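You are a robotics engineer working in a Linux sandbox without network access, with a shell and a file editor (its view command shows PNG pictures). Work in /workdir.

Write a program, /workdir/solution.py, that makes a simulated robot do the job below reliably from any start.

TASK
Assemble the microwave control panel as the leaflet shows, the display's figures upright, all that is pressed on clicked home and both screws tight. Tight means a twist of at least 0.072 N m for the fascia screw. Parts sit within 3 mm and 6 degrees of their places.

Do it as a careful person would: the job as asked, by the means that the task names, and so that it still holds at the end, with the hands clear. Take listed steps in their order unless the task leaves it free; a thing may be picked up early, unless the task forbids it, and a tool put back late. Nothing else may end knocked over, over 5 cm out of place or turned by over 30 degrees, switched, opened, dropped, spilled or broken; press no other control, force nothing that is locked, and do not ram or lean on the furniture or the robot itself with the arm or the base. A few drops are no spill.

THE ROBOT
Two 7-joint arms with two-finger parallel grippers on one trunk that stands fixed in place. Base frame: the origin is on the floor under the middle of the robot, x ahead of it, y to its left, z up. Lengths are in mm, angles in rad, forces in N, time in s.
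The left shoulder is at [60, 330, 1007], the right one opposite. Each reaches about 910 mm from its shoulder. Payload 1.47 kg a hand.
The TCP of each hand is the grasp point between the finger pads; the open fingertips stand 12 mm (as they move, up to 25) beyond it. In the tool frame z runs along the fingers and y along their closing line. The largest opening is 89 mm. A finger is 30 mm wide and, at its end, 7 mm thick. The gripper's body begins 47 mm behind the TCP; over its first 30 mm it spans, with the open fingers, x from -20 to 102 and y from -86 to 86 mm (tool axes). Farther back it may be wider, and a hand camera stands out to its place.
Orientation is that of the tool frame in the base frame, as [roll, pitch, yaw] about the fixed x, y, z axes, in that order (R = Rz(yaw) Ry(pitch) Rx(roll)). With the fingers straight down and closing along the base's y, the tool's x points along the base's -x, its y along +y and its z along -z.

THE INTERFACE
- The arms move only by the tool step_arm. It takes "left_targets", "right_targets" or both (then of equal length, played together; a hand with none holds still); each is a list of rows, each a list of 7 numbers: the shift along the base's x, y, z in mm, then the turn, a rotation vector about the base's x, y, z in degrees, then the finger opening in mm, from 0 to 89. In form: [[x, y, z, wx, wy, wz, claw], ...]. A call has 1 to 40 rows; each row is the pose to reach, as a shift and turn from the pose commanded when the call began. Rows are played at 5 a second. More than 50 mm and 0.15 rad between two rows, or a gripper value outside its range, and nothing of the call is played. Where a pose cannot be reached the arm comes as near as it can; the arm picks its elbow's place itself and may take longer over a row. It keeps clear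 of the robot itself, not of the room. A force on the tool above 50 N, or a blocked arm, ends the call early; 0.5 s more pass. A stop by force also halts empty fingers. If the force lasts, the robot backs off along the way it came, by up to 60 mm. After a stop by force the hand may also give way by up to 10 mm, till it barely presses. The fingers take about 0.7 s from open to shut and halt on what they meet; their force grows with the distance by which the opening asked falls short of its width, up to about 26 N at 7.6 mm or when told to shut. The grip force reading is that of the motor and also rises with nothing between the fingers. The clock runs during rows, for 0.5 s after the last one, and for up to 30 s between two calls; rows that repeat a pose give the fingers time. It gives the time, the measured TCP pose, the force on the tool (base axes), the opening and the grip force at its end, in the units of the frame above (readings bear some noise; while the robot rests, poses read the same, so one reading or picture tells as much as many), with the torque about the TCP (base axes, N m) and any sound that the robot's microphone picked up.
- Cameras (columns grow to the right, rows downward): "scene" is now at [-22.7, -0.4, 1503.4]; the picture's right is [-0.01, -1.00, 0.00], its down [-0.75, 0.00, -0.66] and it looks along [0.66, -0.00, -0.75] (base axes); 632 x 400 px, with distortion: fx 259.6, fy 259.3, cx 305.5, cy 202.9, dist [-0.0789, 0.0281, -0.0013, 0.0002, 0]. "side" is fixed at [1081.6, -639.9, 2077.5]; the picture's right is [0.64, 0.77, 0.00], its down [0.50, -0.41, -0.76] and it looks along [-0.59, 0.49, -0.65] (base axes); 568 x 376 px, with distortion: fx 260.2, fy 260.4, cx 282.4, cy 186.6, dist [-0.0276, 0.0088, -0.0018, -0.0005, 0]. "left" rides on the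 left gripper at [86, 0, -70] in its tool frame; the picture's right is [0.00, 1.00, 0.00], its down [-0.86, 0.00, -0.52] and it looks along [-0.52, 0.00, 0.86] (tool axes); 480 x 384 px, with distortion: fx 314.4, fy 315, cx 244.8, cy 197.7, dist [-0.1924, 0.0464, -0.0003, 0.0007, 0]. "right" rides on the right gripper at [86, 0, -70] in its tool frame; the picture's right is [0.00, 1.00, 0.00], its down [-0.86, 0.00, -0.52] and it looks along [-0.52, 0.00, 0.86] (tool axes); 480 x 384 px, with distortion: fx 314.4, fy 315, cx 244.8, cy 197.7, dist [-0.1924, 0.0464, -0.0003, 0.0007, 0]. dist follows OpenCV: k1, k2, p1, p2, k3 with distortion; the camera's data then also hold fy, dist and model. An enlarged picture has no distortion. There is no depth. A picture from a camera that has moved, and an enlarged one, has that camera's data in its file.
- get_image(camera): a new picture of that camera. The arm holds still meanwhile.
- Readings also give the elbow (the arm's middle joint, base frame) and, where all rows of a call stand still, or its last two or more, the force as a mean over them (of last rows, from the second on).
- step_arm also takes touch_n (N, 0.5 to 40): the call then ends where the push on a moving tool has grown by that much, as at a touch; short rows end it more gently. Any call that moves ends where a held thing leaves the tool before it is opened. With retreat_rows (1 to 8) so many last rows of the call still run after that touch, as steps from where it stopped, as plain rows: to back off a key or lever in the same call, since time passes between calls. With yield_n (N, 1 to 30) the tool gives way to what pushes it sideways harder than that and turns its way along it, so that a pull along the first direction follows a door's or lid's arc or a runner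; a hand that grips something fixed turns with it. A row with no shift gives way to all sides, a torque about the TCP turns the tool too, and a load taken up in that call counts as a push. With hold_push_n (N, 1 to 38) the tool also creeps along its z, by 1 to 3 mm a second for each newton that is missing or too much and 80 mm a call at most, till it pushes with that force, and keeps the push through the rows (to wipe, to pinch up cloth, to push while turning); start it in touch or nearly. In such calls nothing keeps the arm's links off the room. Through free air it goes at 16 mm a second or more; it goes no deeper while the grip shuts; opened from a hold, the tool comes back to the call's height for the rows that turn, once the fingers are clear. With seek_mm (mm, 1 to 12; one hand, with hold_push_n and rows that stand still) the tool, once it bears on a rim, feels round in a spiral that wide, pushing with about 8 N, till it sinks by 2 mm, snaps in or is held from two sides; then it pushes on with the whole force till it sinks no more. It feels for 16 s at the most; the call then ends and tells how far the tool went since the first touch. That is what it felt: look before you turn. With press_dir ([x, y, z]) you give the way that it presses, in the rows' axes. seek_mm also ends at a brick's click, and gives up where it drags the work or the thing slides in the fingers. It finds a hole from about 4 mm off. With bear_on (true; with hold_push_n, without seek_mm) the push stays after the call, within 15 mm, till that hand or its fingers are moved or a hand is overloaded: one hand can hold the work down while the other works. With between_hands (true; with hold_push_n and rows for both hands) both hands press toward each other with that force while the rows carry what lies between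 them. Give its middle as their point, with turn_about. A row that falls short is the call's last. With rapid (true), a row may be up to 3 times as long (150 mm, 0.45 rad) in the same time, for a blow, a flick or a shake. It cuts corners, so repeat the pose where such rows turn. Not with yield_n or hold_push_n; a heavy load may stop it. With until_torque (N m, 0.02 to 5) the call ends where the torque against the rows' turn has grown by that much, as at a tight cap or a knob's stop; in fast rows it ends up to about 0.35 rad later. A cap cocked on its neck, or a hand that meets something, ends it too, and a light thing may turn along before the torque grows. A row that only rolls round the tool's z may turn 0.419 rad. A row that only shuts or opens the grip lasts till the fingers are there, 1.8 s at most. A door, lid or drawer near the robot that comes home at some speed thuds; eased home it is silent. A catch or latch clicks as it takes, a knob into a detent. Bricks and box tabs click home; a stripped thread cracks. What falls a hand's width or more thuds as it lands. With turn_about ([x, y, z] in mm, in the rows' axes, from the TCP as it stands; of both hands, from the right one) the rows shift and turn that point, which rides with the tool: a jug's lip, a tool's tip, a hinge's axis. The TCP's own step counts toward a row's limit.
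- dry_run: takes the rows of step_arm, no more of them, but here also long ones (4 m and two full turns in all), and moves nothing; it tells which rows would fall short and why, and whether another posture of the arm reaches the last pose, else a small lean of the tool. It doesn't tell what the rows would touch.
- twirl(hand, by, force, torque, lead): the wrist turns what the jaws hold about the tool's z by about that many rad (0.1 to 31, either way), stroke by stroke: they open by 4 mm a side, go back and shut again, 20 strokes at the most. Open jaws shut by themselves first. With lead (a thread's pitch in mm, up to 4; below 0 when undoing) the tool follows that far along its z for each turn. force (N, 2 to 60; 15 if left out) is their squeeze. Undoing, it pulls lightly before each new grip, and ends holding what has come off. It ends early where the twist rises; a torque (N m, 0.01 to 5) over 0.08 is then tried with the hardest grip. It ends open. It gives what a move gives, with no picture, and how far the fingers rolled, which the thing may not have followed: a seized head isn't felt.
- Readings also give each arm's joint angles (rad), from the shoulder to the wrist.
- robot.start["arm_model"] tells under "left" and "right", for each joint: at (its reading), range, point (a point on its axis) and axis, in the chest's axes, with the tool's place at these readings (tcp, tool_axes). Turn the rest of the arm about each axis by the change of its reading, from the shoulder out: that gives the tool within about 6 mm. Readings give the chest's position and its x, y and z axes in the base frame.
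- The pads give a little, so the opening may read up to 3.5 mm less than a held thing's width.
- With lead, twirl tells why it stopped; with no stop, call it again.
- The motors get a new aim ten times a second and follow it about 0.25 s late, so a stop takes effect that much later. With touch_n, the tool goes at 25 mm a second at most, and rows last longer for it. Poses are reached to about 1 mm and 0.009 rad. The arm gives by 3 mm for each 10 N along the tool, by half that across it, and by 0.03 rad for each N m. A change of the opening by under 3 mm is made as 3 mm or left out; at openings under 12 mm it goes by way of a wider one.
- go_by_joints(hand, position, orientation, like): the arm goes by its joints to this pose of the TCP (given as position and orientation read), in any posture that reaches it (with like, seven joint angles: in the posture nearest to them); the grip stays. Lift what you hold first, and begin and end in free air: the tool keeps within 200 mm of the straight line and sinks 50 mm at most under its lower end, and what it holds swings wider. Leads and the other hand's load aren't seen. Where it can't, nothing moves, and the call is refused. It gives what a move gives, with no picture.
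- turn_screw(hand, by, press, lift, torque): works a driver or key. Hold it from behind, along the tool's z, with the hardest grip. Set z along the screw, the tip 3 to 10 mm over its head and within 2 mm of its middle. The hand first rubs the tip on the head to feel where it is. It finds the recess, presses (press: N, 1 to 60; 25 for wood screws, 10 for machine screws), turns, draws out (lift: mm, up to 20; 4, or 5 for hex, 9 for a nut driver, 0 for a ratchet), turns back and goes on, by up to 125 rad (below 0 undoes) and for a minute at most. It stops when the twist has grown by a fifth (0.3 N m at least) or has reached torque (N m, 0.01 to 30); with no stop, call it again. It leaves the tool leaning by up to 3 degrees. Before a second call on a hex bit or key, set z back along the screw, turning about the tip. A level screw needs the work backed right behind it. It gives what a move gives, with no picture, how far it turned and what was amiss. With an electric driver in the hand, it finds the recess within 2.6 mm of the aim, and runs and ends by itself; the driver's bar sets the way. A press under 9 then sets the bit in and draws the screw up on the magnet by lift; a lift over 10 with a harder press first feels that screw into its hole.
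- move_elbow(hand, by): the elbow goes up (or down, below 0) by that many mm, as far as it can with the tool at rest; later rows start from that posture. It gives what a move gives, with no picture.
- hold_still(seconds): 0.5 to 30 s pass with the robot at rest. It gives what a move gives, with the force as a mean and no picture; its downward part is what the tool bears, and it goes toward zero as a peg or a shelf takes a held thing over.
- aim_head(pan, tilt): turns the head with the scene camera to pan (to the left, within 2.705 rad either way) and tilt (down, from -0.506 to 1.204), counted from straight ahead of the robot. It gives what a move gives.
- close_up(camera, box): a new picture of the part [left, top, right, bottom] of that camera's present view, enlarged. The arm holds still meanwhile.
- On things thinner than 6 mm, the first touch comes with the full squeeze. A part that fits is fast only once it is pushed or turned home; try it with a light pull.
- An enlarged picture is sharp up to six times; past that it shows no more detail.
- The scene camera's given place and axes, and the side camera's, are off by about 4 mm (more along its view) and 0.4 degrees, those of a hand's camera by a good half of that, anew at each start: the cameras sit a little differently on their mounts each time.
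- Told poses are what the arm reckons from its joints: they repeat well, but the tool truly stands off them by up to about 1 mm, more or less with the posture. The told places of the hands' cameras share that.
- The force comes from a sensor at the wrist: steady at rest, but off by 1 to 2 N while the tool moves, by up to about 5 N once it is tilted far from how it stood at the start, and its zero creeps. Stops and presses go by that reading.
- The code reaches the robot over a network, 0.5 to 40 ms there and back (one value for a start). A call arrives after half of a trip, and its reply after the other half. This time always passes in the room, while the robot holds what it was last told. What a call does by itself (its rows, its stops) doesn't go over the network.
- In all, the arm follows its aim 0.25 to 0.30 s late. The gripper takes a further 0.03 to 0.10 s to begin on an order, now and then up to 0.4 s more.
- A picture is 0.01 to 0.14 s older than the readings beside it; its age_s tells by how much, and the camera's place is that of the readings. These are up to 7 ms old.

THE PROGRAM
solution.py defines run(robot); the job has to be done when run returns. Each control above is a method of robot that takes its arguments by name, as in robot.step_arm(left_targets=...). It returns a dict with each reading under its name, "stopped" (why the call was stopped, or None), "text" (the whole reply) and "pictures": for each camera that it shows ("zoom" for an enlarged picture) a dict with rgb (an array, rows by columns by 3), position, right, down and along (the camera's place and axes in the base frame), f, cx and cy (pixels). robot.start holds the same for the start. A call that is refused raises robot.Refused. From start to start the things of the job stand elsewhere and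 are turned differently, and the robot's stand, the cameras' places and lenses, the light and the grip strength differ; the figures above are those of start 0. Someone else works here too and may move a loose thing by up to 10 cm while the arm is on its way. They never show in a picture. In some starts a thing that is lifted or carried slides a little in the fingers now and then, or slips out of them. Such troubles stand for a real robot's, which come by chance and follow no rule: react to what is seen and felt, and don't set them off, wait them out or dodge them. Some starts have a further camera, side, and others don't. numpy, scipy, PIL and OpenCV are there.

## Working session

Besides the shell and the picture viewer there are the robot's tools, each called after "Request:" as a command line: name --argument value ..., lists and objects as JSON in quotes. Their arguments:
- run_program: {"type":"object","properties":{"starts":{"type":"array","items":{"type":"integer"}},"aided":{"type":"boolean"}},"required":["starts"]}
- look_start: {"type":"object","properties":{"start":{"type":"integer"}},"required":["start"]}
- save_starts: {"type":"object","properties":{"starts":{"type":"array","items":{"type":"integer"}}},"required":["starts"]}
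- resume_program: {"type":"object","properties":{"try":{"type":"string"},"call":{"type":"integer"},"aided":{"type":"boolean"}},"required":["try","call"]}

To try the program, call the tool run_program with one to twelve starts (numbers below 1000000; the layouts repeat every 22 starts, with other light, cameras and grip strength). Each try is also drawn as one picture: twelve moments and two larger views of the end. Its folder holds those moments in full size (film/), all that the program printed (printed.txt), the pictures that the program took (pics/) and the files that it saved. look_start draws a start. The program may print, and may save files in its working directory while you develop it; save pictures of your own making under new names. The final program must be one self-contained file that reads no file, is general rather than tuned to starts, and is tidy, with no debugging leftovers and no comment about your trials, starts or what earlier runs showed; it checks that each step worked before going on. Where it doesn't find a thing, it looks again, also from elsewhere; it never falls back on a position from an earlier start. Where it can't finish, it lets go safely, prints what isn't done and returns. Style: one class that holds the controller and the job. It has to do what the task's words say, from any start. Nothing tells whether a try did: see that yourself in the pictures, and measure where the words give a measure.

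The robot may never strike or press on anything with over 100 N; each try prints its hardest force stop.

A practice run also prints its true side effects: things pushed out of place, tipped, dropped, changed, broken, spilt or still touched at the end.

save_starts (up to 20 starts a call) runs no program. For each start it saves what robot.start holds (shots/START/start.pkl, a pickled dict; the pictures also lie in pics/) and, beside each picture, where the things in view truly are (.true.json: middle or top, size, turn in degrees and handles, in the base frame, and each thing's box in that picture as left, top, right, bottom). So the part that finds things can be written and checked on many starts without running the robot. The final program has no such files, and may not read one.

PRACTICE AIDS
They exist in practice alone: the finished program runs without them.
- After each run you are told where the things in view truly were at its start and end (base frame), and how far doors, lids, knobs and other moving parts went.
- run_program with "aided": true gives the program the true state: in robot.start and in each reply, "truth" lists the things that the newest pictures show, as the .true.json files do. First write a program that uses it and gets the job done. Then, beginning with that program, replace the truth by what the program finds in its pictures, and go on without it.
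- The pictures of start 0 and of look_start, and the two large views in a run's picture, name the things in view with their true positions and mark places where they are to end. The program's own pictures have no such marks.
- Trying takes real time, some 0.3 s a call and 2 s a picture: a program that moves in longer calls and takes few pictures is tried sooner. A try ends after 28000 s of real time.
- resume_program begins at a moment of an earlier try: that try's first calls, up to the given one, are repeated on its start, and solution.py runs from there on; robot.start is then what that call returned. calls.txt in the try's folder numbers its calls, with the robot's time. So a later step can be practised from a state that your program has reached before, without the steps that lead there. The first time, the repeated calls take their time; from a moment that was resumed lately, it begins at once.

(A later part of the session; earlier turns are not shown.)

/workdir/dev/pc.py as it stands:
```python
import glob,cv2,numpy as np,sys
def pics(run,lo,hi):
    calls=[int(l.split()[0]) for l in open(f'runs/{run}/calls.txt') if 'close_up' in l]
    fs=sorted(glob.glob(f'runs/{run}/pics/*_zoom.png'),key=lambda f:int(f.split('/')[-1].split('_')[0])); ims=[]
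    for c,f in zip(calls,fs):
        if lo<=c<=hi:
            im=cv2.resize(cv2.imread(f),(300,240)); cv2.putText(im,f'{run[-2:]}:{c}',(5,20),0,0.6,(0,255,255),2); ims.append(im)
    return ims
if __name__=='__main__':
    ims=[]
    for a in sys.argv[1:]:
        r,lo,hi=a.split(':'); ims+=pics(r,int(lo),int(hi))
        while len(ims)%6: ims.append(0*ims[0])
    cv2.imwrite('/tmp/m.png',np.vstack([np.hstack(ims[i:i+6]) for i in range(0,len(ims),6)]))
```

```bash
cd /workdir; grep -v "inspect_long\|calibrate q" runs/091_start21/log.txt | cut -c1-230 | sed -n 2,60p; echo; grep -v "inspect_long\|calibrate q\|lying" runs/091_start12/log.txt | cut -c1-230 | tail -32
```

```text
   8   10.2   find housing [614.1 21.8 740.0]@96.4 TRUE panel housing [612.0 23.0 759.0]@-83.0 tilt 0 z [740.0, 779.0]
  27   36.0   calibrate right [ 0.68 -0.33  1.94 -0.1  -0.   -0.08  0.04] [612.4 23.4 739.3]@96.7
  46   60.6   calibrate left [-0.34  0.77  3.98  0.07 -0.04 -0.22  0.85] [614.3 21.7 738.8]@96.6
  46   60.6 CHECKPOINT real 50
  46   60.6 STEP 2 lay the board in
  52   64.6   find board [729.9 51.4 750.0]@-95.6 TRUE panel circuit board [728.0 54.0 768.0]@-96.0 tilt 0 z [750.0, 785.0]
  52   64.6   plan left tilt 24 grip [-9.0 -20.6 39.9]@120.0 twist 47/-115
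  59   80.5     m011 locate q=0.74 [729.8 53.5 749.8]@-95.7 d [-0.1 2.0 -0.2 0.0 0.0 -0.0]
  59   80.5     m012 locate q=0.74 [729.8 53.5 749.7]@-95.7 d [-0.1 2.0 2.2 0.0 0.0 -0.0]
  59   80.5     m013 locate q=0.75 [729.8 53.5 749.8]@-95.7 d [-0.1 2.0 -2.7 0.0 0.0 -0.0]
  59   80.5     m014 locate q=0.72 [730.0 54.0 750.1]@-95.6 d [0.2 0.5 0.3 0.0 0.0 0.0]
  69   91.7   find housing [614.4 20.6 740.0]@96.6 TRUE panel housing [612.0 23.0 759.0]@-83.0 tilt 0 z [740.0, 779.0]
  73   91.7   find board [726.8 49.0 750.0]@-96.3 TRUE panel circuit board [725.0 52.0 768.0]@-96.0 tilt 0 z [750.0, 785.0]
  73   91.7   plan left tilt 24 grip [-9.0 -20.6 39.9]@120.0 twist 46/-115
  80  108.0     m022 locate q=0.72 [727.0 51.5 749.8]@-96.3 d [0.2 2.5 -0.2 0.0 0.0 0.0]
  80  108.0     m023 locate q=0.72 [727.0 51.5 749.8]@-96.3 d [0.2 2.5 2.3 0.0 0.0 0.0]
  80  108.0     m024 locate q=0.72 [727.0 51.5 749.8]@-96.3 d [0.2 2.5 -2.7 0.0 0.0 0.0]
  80  108.0     m025 locate q=0.73 [727.2 52.3 750.2]@-96.2 d [0.1 0.8 0.3 0.0 0.0 0.1]
  90  118.7   find housing [614.3 21.1 740.0]@96.6 TRUE panel housing [612.0 23.0 759.0]@-83.0 tilt 0 z [740.0, 779.0]
  94  118.7   find board [726.6 46.8 746.5]@-96.3 TRUE panel circuit board [724.0 49.0 768.0]@-96.0 tilt 0 z [750.0, 785.0]
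  94  118.7   plan left tilt 24 grip [-9.0 -20.6 39.9]@120.0 twist 47/-115
 101  142.3     m067 locate q=0.65 [726.6 48.6 749.2]@-96.2 d [0.0 1.7 2.7 0.0 0.0 0.1]
 101  142.3     m068 locate q=0.41 [726.4 48.7 746.6]@-96.2 d [-0.2 1.8 2.5 0.3 0.5 0.0]
 101  142.3     m069 locate q=0.71 [726.7 48.7 749.9]@-96.1 d [0.2 1.9 0.8 0.2 -0.1 0.1]
 101  142.3     m070 locate q=0.74 [726.9 49.4 750.2]@-96.1 d [0.2 0.7 0.3 -0.0 -0.0 0.0]
 111  152.6   find housing [614.0 21.2 740.0]@96.5 TRUE panel housing [612.0 23.0 759.0]@-83.0 tilt 0 z [740.0, 779.0]
 115  152.6   find board [724.6 45.0 746.3]@-96.1 TRUE panel circuit board [723.0 47.0 768.0]@-96.0 tilt 0 z [750.0, 785.0]
 115  152.6   plan left tilt 24 grip [-9.0 -20.6 39.9]@120.0 twist 47/-115
 122  177.3     m112 locate q=0.66 [724.7 46.6 749.2]@-96.0 d [0.1 1.6 2.8 0.1 -0.0 0.1]
 122  177.3     m113 locate q=0.43 [724.5 46.8 746.5]@-96.1 d [-0.1 1.8 2.6 0.5 0.4 0.0]
 122  177.3     m114 locate q=0.75 [724.8 46.8 749.8]@-96.0 d [0.3 1.7 1.0 0.2 -0.1 0.1]
 122  177.3     m115 locate q=0.74 [724.9 47.4 750.2]@-96.0 d [0.1 0.6 0.4 -0.0 -0.0 0.0]
 132  188.5   find housing [614.5 20.4 740.0]@96.5 TRUE panel housing [612.0 23.0 759.0]@-83.0 tilt 0 z [740.0, 779.0]
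 136  188.5   find board [723.1 42.4 746.8]@-96.1 TRUE panel circuit board [721.0 45.0 768.0]@-96.0 tilt 0 z [750.0, 785.0]
 136  188.5   plan left tilt 24 grip [-9.0 -20.6 39.9]@120.0 twist 47/-115
 143  222.9     m157 locate q=0.64 [722.7 45.1 748.9]@-96.0 d [-0.4 2.7 2.1 -0.1 0.2 0.2]
 143  222.9     m158 locate q=0.42 [722.5 45.2 747.0]@-96.0 d [-0.6 2.8 2.7 -0.0 0.7 0.2]
 143  222.9     m159 locate q=0.73 [722.8 45.3 749.9]@-95.9 d [-0.3 2.9 0.6 0.3 0.0 0.2]
 143  222.9     m160 locate q=0.73 [722.9 45.8 750.3]@-95.9 d [0.1 0.4 0.3 -0.0 0.0 0.0]
 153  234.2   find housing [614.1 20.7 740.0]@96.6 TRUE panel housing [612.0 23.0 759.0]@-83.0 tilt 0 z [740.0, 779.0]
 157  234.2   find board [722.3 40.3 746.6]@-95.9 TRUE panel circuit board [720.0 43.0 768.0]@-96.0 tilt 0 z [750.0, 785.0]
 157  234.2   plan left tilt 24 grip [-9.0 -20.6 39.9]@120.0 twist 48/-115
 164  265.7     m202 locate q=0.61 [722.2 42.4 748.9]@-95.9 d [-0.1 2.1 2.4 -0.0 0.1 0.0]
 164  265.7     m203 locate q=0.49 [721.9 42.1 747.3]@-95.8 d [-0.4 1.9 3.2 -0.6 0.8 0.1]
 164  265.7     m204 locate q=0.73 [722.3 42.6 749.9]@-95.8 d [0.0 2.3 0.8 0.2 -0.1 0.1]
 164  265.7     m205 locate q=0.72 [722.5 43.2 750.1]@-95.8 d [0.2 0.6 0.3 -0.0 -0.0 0.0]
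 165  269.4 CHECKPOINT real 290

 188  243.1     m070 locate q=0.91 [570.5 -51.1 746.0]@11.1 d [0.3 0.2 1.6 0.0 0.0 0.1]
 188  243.1     m071 locate q=0.91 [570.5 -51.2 746.2]@11.1 d [0.4 0.2 -3.2 -0.0 0.0 0.1]
 188  243.1     m072 locate q=0.88 [570.7 -51.5 746.5]@11.1 d [0.1 -0.3 0.2 0.0 0.0 0.0]
 189  245.7   FAIL tip RuntimeError('the fingers met something over the buzzer')
 198  253.8   find housing [634.6 59.1 740.0]@-92.9 TRUE panel housing [637.0 59.0 759.0]@-93.0 tilt 0 z [740.0, 779.0]
 202  261.4     m078 inspect_small q=0.20 [572.3 -57.1 753.5]@-90.0 d [0.2 0.3 0.0 0.0 0.0 0.0]
 202  261.4   inspect_small buzzer lie 1 q 0.90 [572.1 -57.4 746.9] TRUE buzzer [573.0 -57.0 747.0]@11.0 tilt 90 z [739.0, 756.0]
 202  261.4   find buzzer [570.8 -50.7 746.9]@11.2 TRUE buzzer [573.0 -57.0 747.0]@11.0 tilt 90 z [739.0, 756.0]
 209  270.5     m083 locate q=0.91 [570.6 -51.2 746.3]@11.1 d [-0.2 -0.4 -0.6 0.0 -0.0 -0.0]
 209  270.5     m084 locate q=0.92 [570.6 -51.1 746.2]@11.1 d [-0.2 -0.4 1.8 0.0 -0.0 -0.1]
 209  270.5     m085 locate q=0.92 [570.6 -51.2 746.4]@11.1 d [-0.1 -0.5 -3.0 -0.0 -0.0 -0.0]
 209  270.5     m086 locate q=0.89 [570.7 -51.5 746.7]@11.1 d [0.1 -0.3 0.2 0.0 0.0 0.0]
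 210  273.1   FAIL tip RuntimeError('the fingers met something over the buzzer')
 219  281.1   find housing [634.8 59.4 740.0]@-92.9 TRUE panel housing [637.0 59.0 759.0]@-93.0 tilt 0 z [740.0, 779.0]
 223  287.6     m092 inspect_small q=0.19 [572.3 -57.4 753.5]@-90.0 d [-0.1 0.1 0.0 0.0 0.0 0.0]
 223  287.6   inspect_small buzzer lie 2 q 0.88 [572.3 -57.4 746.9] TRUE buzzer [573.0 -57.0 747.0]@11.0 tilt 90 z [739.0, 756.0]
 223  287.6   find buzzer [571.1 -50.7 746.9]@56.0 TRUE buzzer [573.0 -57.0 747.0]@11.0 tilt 90 z [739.0, 756.0]
 230  296.4     m097 locate q=0.89 [570.4 -51.3 746.2]@56.1 d [-0.6 -0.6 -0.7 -0.0 0.0 0.2]
 230  296.4     m098 locate q=0.89 [570.4 -51.3 746.1]@56.2 d [-0.6 -0.5 1.7 -0.0 0.0 0.2]
 230  296.4     m099 locate q=0.89 [570.5 -51.3 746.3]@56.2 d [-0.6 -0.6 -3.1 -0.0 0.0 0.2]
 230  296.4     m100 locate q=0.88 [570.5 -51.7 746.6]@56.2 d [0.1 -0.3 0.3 0.0 0.0 0.0]
 231  299.0   FAIL tip RuntimeError('the fingers met something over the buzzer')
 240  307.2   find housing [634.8 59.2 740.0]@-93.0 TRUE panel housing [637.0 59.0 759.0]@-93.0 tilt 0 z [740.0, 779.0]
 244  312.6     m106 inspect_small q=0.16 [572.1 -57.8 753.5]@-90.0 d [0.2 -0.0 0.0 0.0 0.0 0.0]
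 244  312.6   inspect_small buzzer lie 1 q 0.90 [571.8 -57.7 746.9] TRUE buzzer [573.0 -57.0 747.0]@11.0 tilt 90 z [739.0, 756.0]
 244  312.6   find buzzer [570.5 -51.0 746.9]@11.1 TRUE buzzer [573.0 -57.0 747.0]@11.0 tilt 90 z [739.0, 756.0]
 251  322.9     m111 locate q=0.91 [570.4 -51.2 746.1]@11.1 d [-0.1 -0.1 -0.8 -0.0 0.0 0.0]
 251  322.9     m112 locate q=0.91 [570.4 -51.2 746.1]@11.1 d [-0.1 -0.1 1.7 0.0 0.0 0.0]
 251  322.9     m113 locate q=0.91 [570.5 -51.2 746.2]@11.1 d [-0.0 -0.2 -3.2 -0.0 -0.0 0.0]
 251  322.9     m114 locate q=0.88 [570.5 -51.5 746.4]@11.1 d [0.1 -0.3 0.4 0.0 0.0 0.0]
 252  325.5   FAIL tip RuntimeError('the fingers met something over the buzzer')
 252  325.5 CHECKPOINT real 299
```

```bash
cd /workdir; python3 dev/pc.py 091_start21:47:100
```

```text
(no output)
```

View /tmp/m.png

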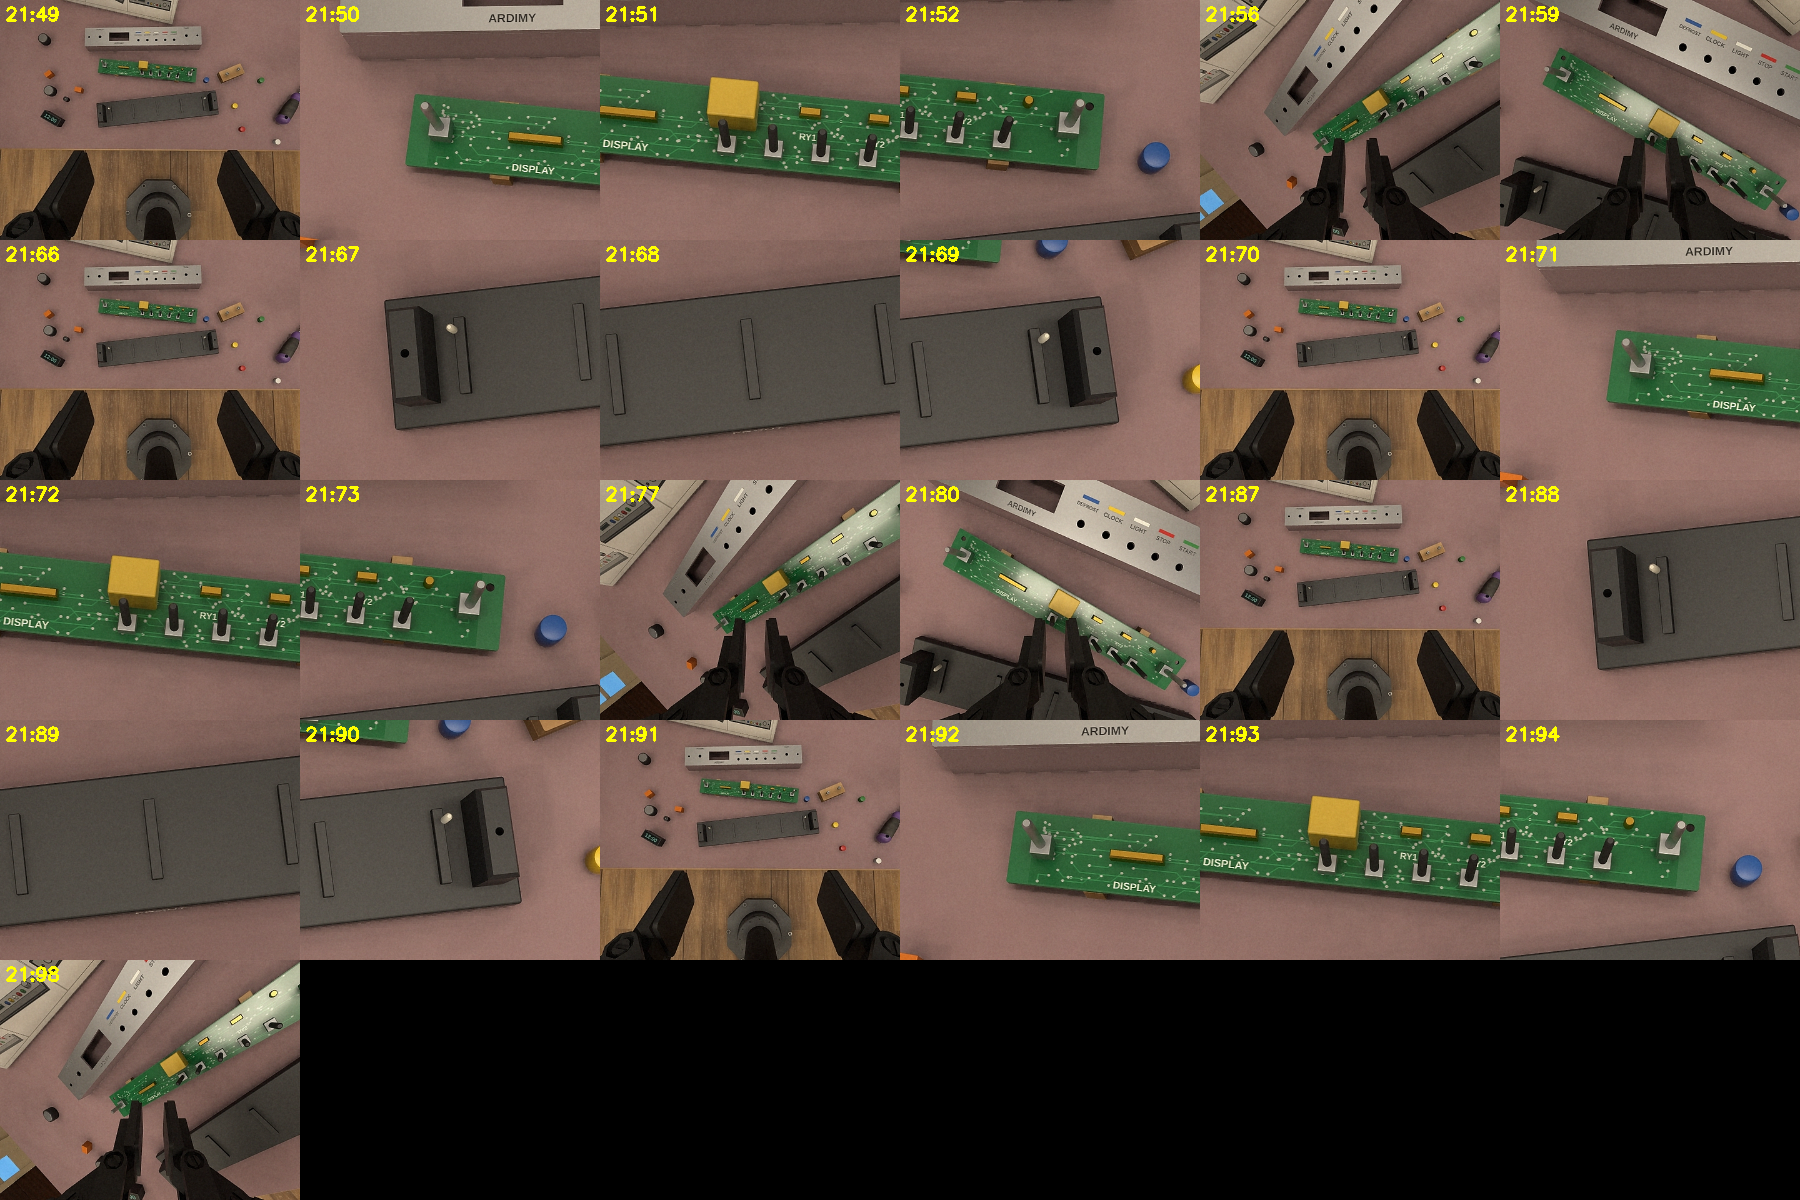

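```bash
cd /workdir; for d in runs/07[0-9]_start* runs/08[689]_start* runs/09*_start*; do [ -f $d/log.txt ] && echo "$d $(sed -n 2,8p $d/log.txt | grep 'inspect_long\| find q' | head -4 | awk '{printf "%s %s | ", $5, $8}') $(grep -m1 'calibrate q' $d/log.txt | awk '{print $5}') $(grep 'calibrate q' $d/log.txt | sed -n 2p | awk '{print $5}')"; done | sed 's/7[0-9][0-9]\.[0-9]\]//g'
```

```text
runs/074_start21 q=0.67 @-83.5 | q=0.66 @96.5 | q=0.84 @-83.6 | q=0.78 @96.4 |  q=0.93 q=0.96
runs/075_start21   
runs/076_start68   
runs/077_start67   
runs/078_start11 q=0.73 @-93.6 | q=0.67 @86.4 | q=0.73 @-93.6 | q=0.66 @86.4 |  q=0.90 q=0.91
runs/078_start12 q=0.55 @-93.2 | q=0.48 @87.2 | q=0.55 @-93.2 | q=0.51 @86.8 |  q=0.88 q=0.92
runs/078_start13 q=0.79 @-96.3 | q=0.72 @83.7 | q=0.79 @-96.3 | q=0.73 @83.7 |  q=0.93 q=0.92
runs/078_start14 q=0.85 @-100.8 | q=0.77 @79.2 | q=0.85 @-100.8 | q=0.77 @79.2 |  q=0.94 q=0.92
runs/078_start15 q=0.92 @-103.6 | q=0.86 @76.4 | q=0.92 @-103.6 | q=0.86 @76.4 |  q=0.92 q=0.89
runs/078_start16 q=0.91 @-97.6 | q=0.84 @82.4 | q=0.92 @-97.6 | q=0.84 @82.4 |  q=0.93 q=0.94
runs/078_start17 q=0.85 @-79.1 | q=0.80 @100.9 | q=0.85 @-79.1 | q=0.80 @100.9 |  q=0.96 q=0.96
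runs/078_start18 q=0.52 @-87.8 | q=0.50 @92.2 | q=0.53 @-87.6 | q=0.51 @92.4 |  q=0.88 q=0.89
runs/078_start19 q=0.56 @-83.1 | q=0.86 @96.6 | q=0.86 @96.6 | q=0.93 @-83.4 |  q=0.89 q=0.90
runs/078_start20 q=0.92 @-78.7 | q=0.87 @101.3 | q=0.92 @-78.7 | q=0.87 @101.3 |  q=0.94 q=0.95
runs/078_start21 q=0.62 @-83.9 | q=0.59 @96.1 | q=0.55 @-83.7 | q=0.52 @96.3 |  q=0.94 q=0.94
runs/079_start17   
runs/086_start34 q=0.61 @87.0 | q=0.68 @-93.0 | q=0.61 @87.0 |  q=0.94 q=0.93
runs/088_start0 q=0.93 @-71.4 | q=0.89 @108.6 | q=0.93 @-71.4 | q=0.89 @108.6 |  q=0.94 q=0.93
runs/088_start1 q=0.60 @-84.4 | q=0.56 @95.6 | q=0.73 @-84.6 | q=0.68 @95.4 |  q=0.92 q=0.92
runs/088_start11 q=0.73 @-93.6 | q=0.67 @86.4 | q=0.73 @-93.6 | q=0.67 @86.4 |  q=0.91 q=0.91
runs/088_start12 q=0.58 @-93.1 | q=0.55 @86.8 | q=0.57 @-93.2 | q=0.53 @86.8 |  q=0.88 q=0.91
runs/088_start13 q=0.79 @-96.3 | q=0.57 @83.8 | q=0.79 @-96.3 | q=0.73 @83.7 |  q=0.93 q=0.91
runs/088_start2 q=0.81 @-97.0 | q=0.75 @83.0 | q=0.81 @-97.0 | q=0.76 @83.0 |  q=0.89 q=0.90
runs/088_start3 q=0.80 @-90.0 | q=0.74 @90.0 | q=0.81 @-90.0 | q=0.74 @90.0 |  q=0.92 q=0.93
runs/088_start4 q=0.85 @-85.4 | q=0.79 @94.6 | q=0.85 @-85.4 | q=0.79 @94.6 |  q=0.93 q=0.95
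runs/089_start14 q=0.84 @-100.8 | q=0.76 @79.2 | q=0.84 @-100.8 | q=0.77 @79.2 |  q=0.94 q=0.93
runs/089_start15 q=0.92 @-103.6 | q=0.86 @76.4 | q=0.92 @-103.6 | q=0.86 @76.4 |  q=0.90 q=0.91
runs/089_start16 q=0.91 @-97.6 | q=0.82 @82.4 | q=0.91 @-97.6 | q=0.83 @82.4 |  q=0.93 q=0.94
runs/089_start4 q=0.85 @-85.4 | q=0.80 @94.6 | q=0.85 @-85.4 | q=0.80 @94.6 |  q=0.93 q=0.96
runs/090_start14 q=0.84 @-100.8 | q=0.77 @79.2 | q=0.84 @-100.8 | q=0.77 @79.2 |  q=0.94 q=0.93
runs/090_start17 q=0.85 @-79.0 | q=0.80 @101.0 | q=0.85 @-79.0 | q=0.80 @101.0 |  q=0.96 q=0.95
runs/090_start18 q=0.53 @-87.7 | q=0.51 @92.3 | q=0.52 @-87.6 | q=0.50 @92.4 |  q=0.88 q=0.88
runs/090_start19 q=0.53 @-83.2 | q=0.58 @96.7 | q=0.85 @96.5 | q=0.93 @-83.5 |  q=0.89 q=0.90
runs/090_start20 q=0.93 @-78.6 | q=0.87 @101.4 | q=0.93 @-78.6 | q=0.87 @101.4 |  q=0.94 q=0.95
runs/090_start4 q=0.85 @-85.4 | q=0.80 @94.6 | q=0.85 @-85.4 | q=0.80 @94.6 |  q=0.93 q=0.95
runs/091_start1 q=0.58 @-84.3 | q=0.55 @95.6 | q=0.74 @-84.5 | q=0.68 @95.5 |  q=0.93 q=0.92
runs/091_start12 q=0.53 @-93.0 | q=0.53 @86.8 | q=0.57 @-93.2 | q=0.54 @86.8 |  q=0.88 q=0.90
runs/091_start21 q=0.59 @-83.8 | q=0.60 @96.3 | q=0.60 @96.4 | q=0.57 @-83.6 |  q=0.84 q=0.89
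```

```bash
cd /workdir; python3 - <<'E'
import cv2,numpy as np
ims=[cv2.imread(f'runs/091_start21/m00{i}.jpg') for i in (3,4)]
cv2.imwrite('/tmp/m.png',np.vstack(ims))
E
```

```text
(no output)
```

View /tmp/m.png

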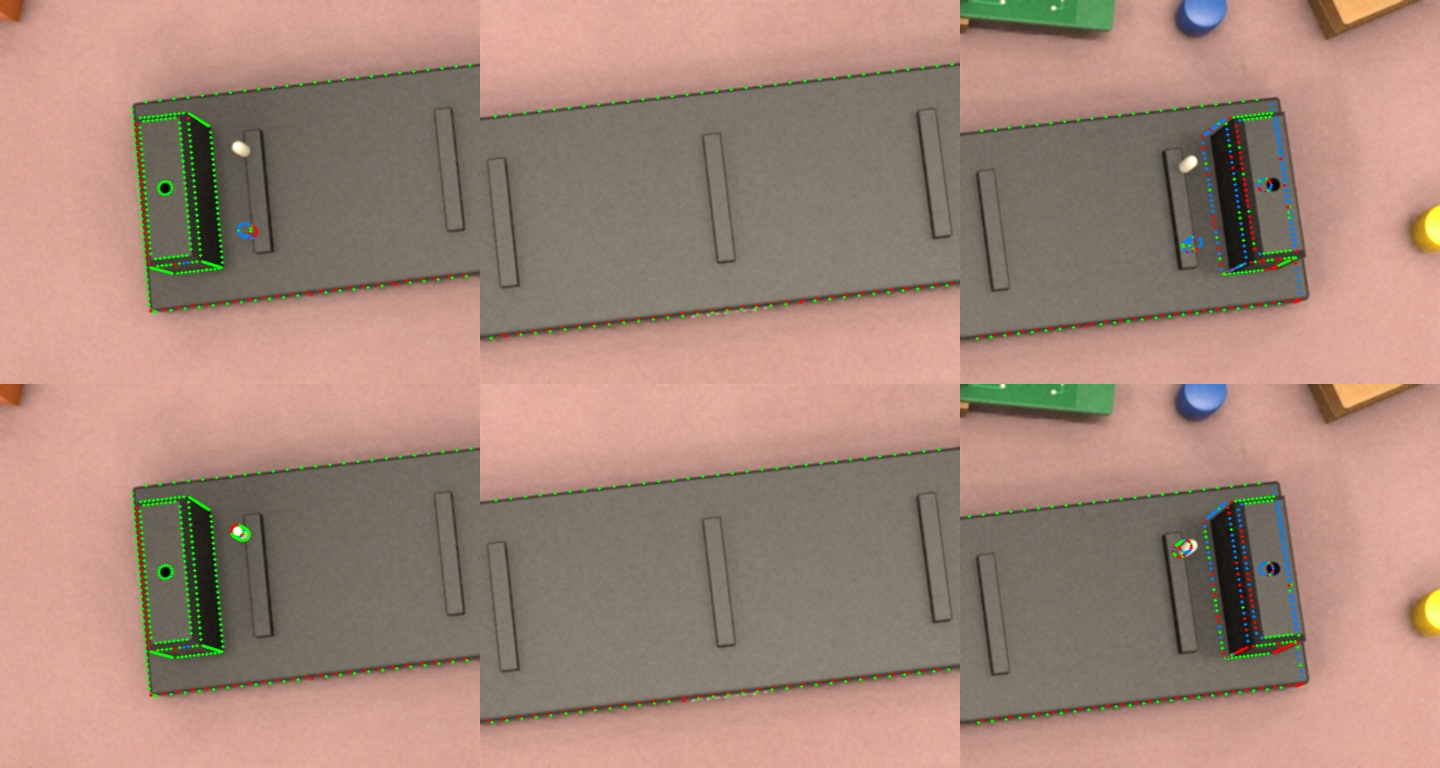

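```bash
cd /workdir; ls; ls dev src; wc -l src/main.py; diff src/main.py src/main_v11.py && echo same
```

```text
dev
pics
runs
shots
solution.py
src
start0
dev:
b.sh
ba.py
build.sh
bundle.py
debug.py
dims.py
dropboard.py
e1.py
e10.py
e11.py
e12.py
e13.py
e14.py
e15.py
e16.py
e17.py
e18.py
e19.py
e2.py
e20.py
e21.py
e22.py
e3.py
e4.py
e5.py
e6.py
e7.py
e8.py
e9.py
fresh.py
g1.py
g2.py
g3.py
g4.py
ins.py
ins2.py
lib.py
meas.py
mm.py
mont.py
off.py
offseat.py
pc.py
qs.py
sc.sh
sm.sh
vis.py

src:
main.py
main_v1.py
main_v10.py
main_v11.py
main_v2.py
main_v3.py
main_v4.py
main_v5.py
main_v6.py
main_v7.py
main_v7b.py
main_v8.py
main_v9.py
1249 src/main.py
same
```

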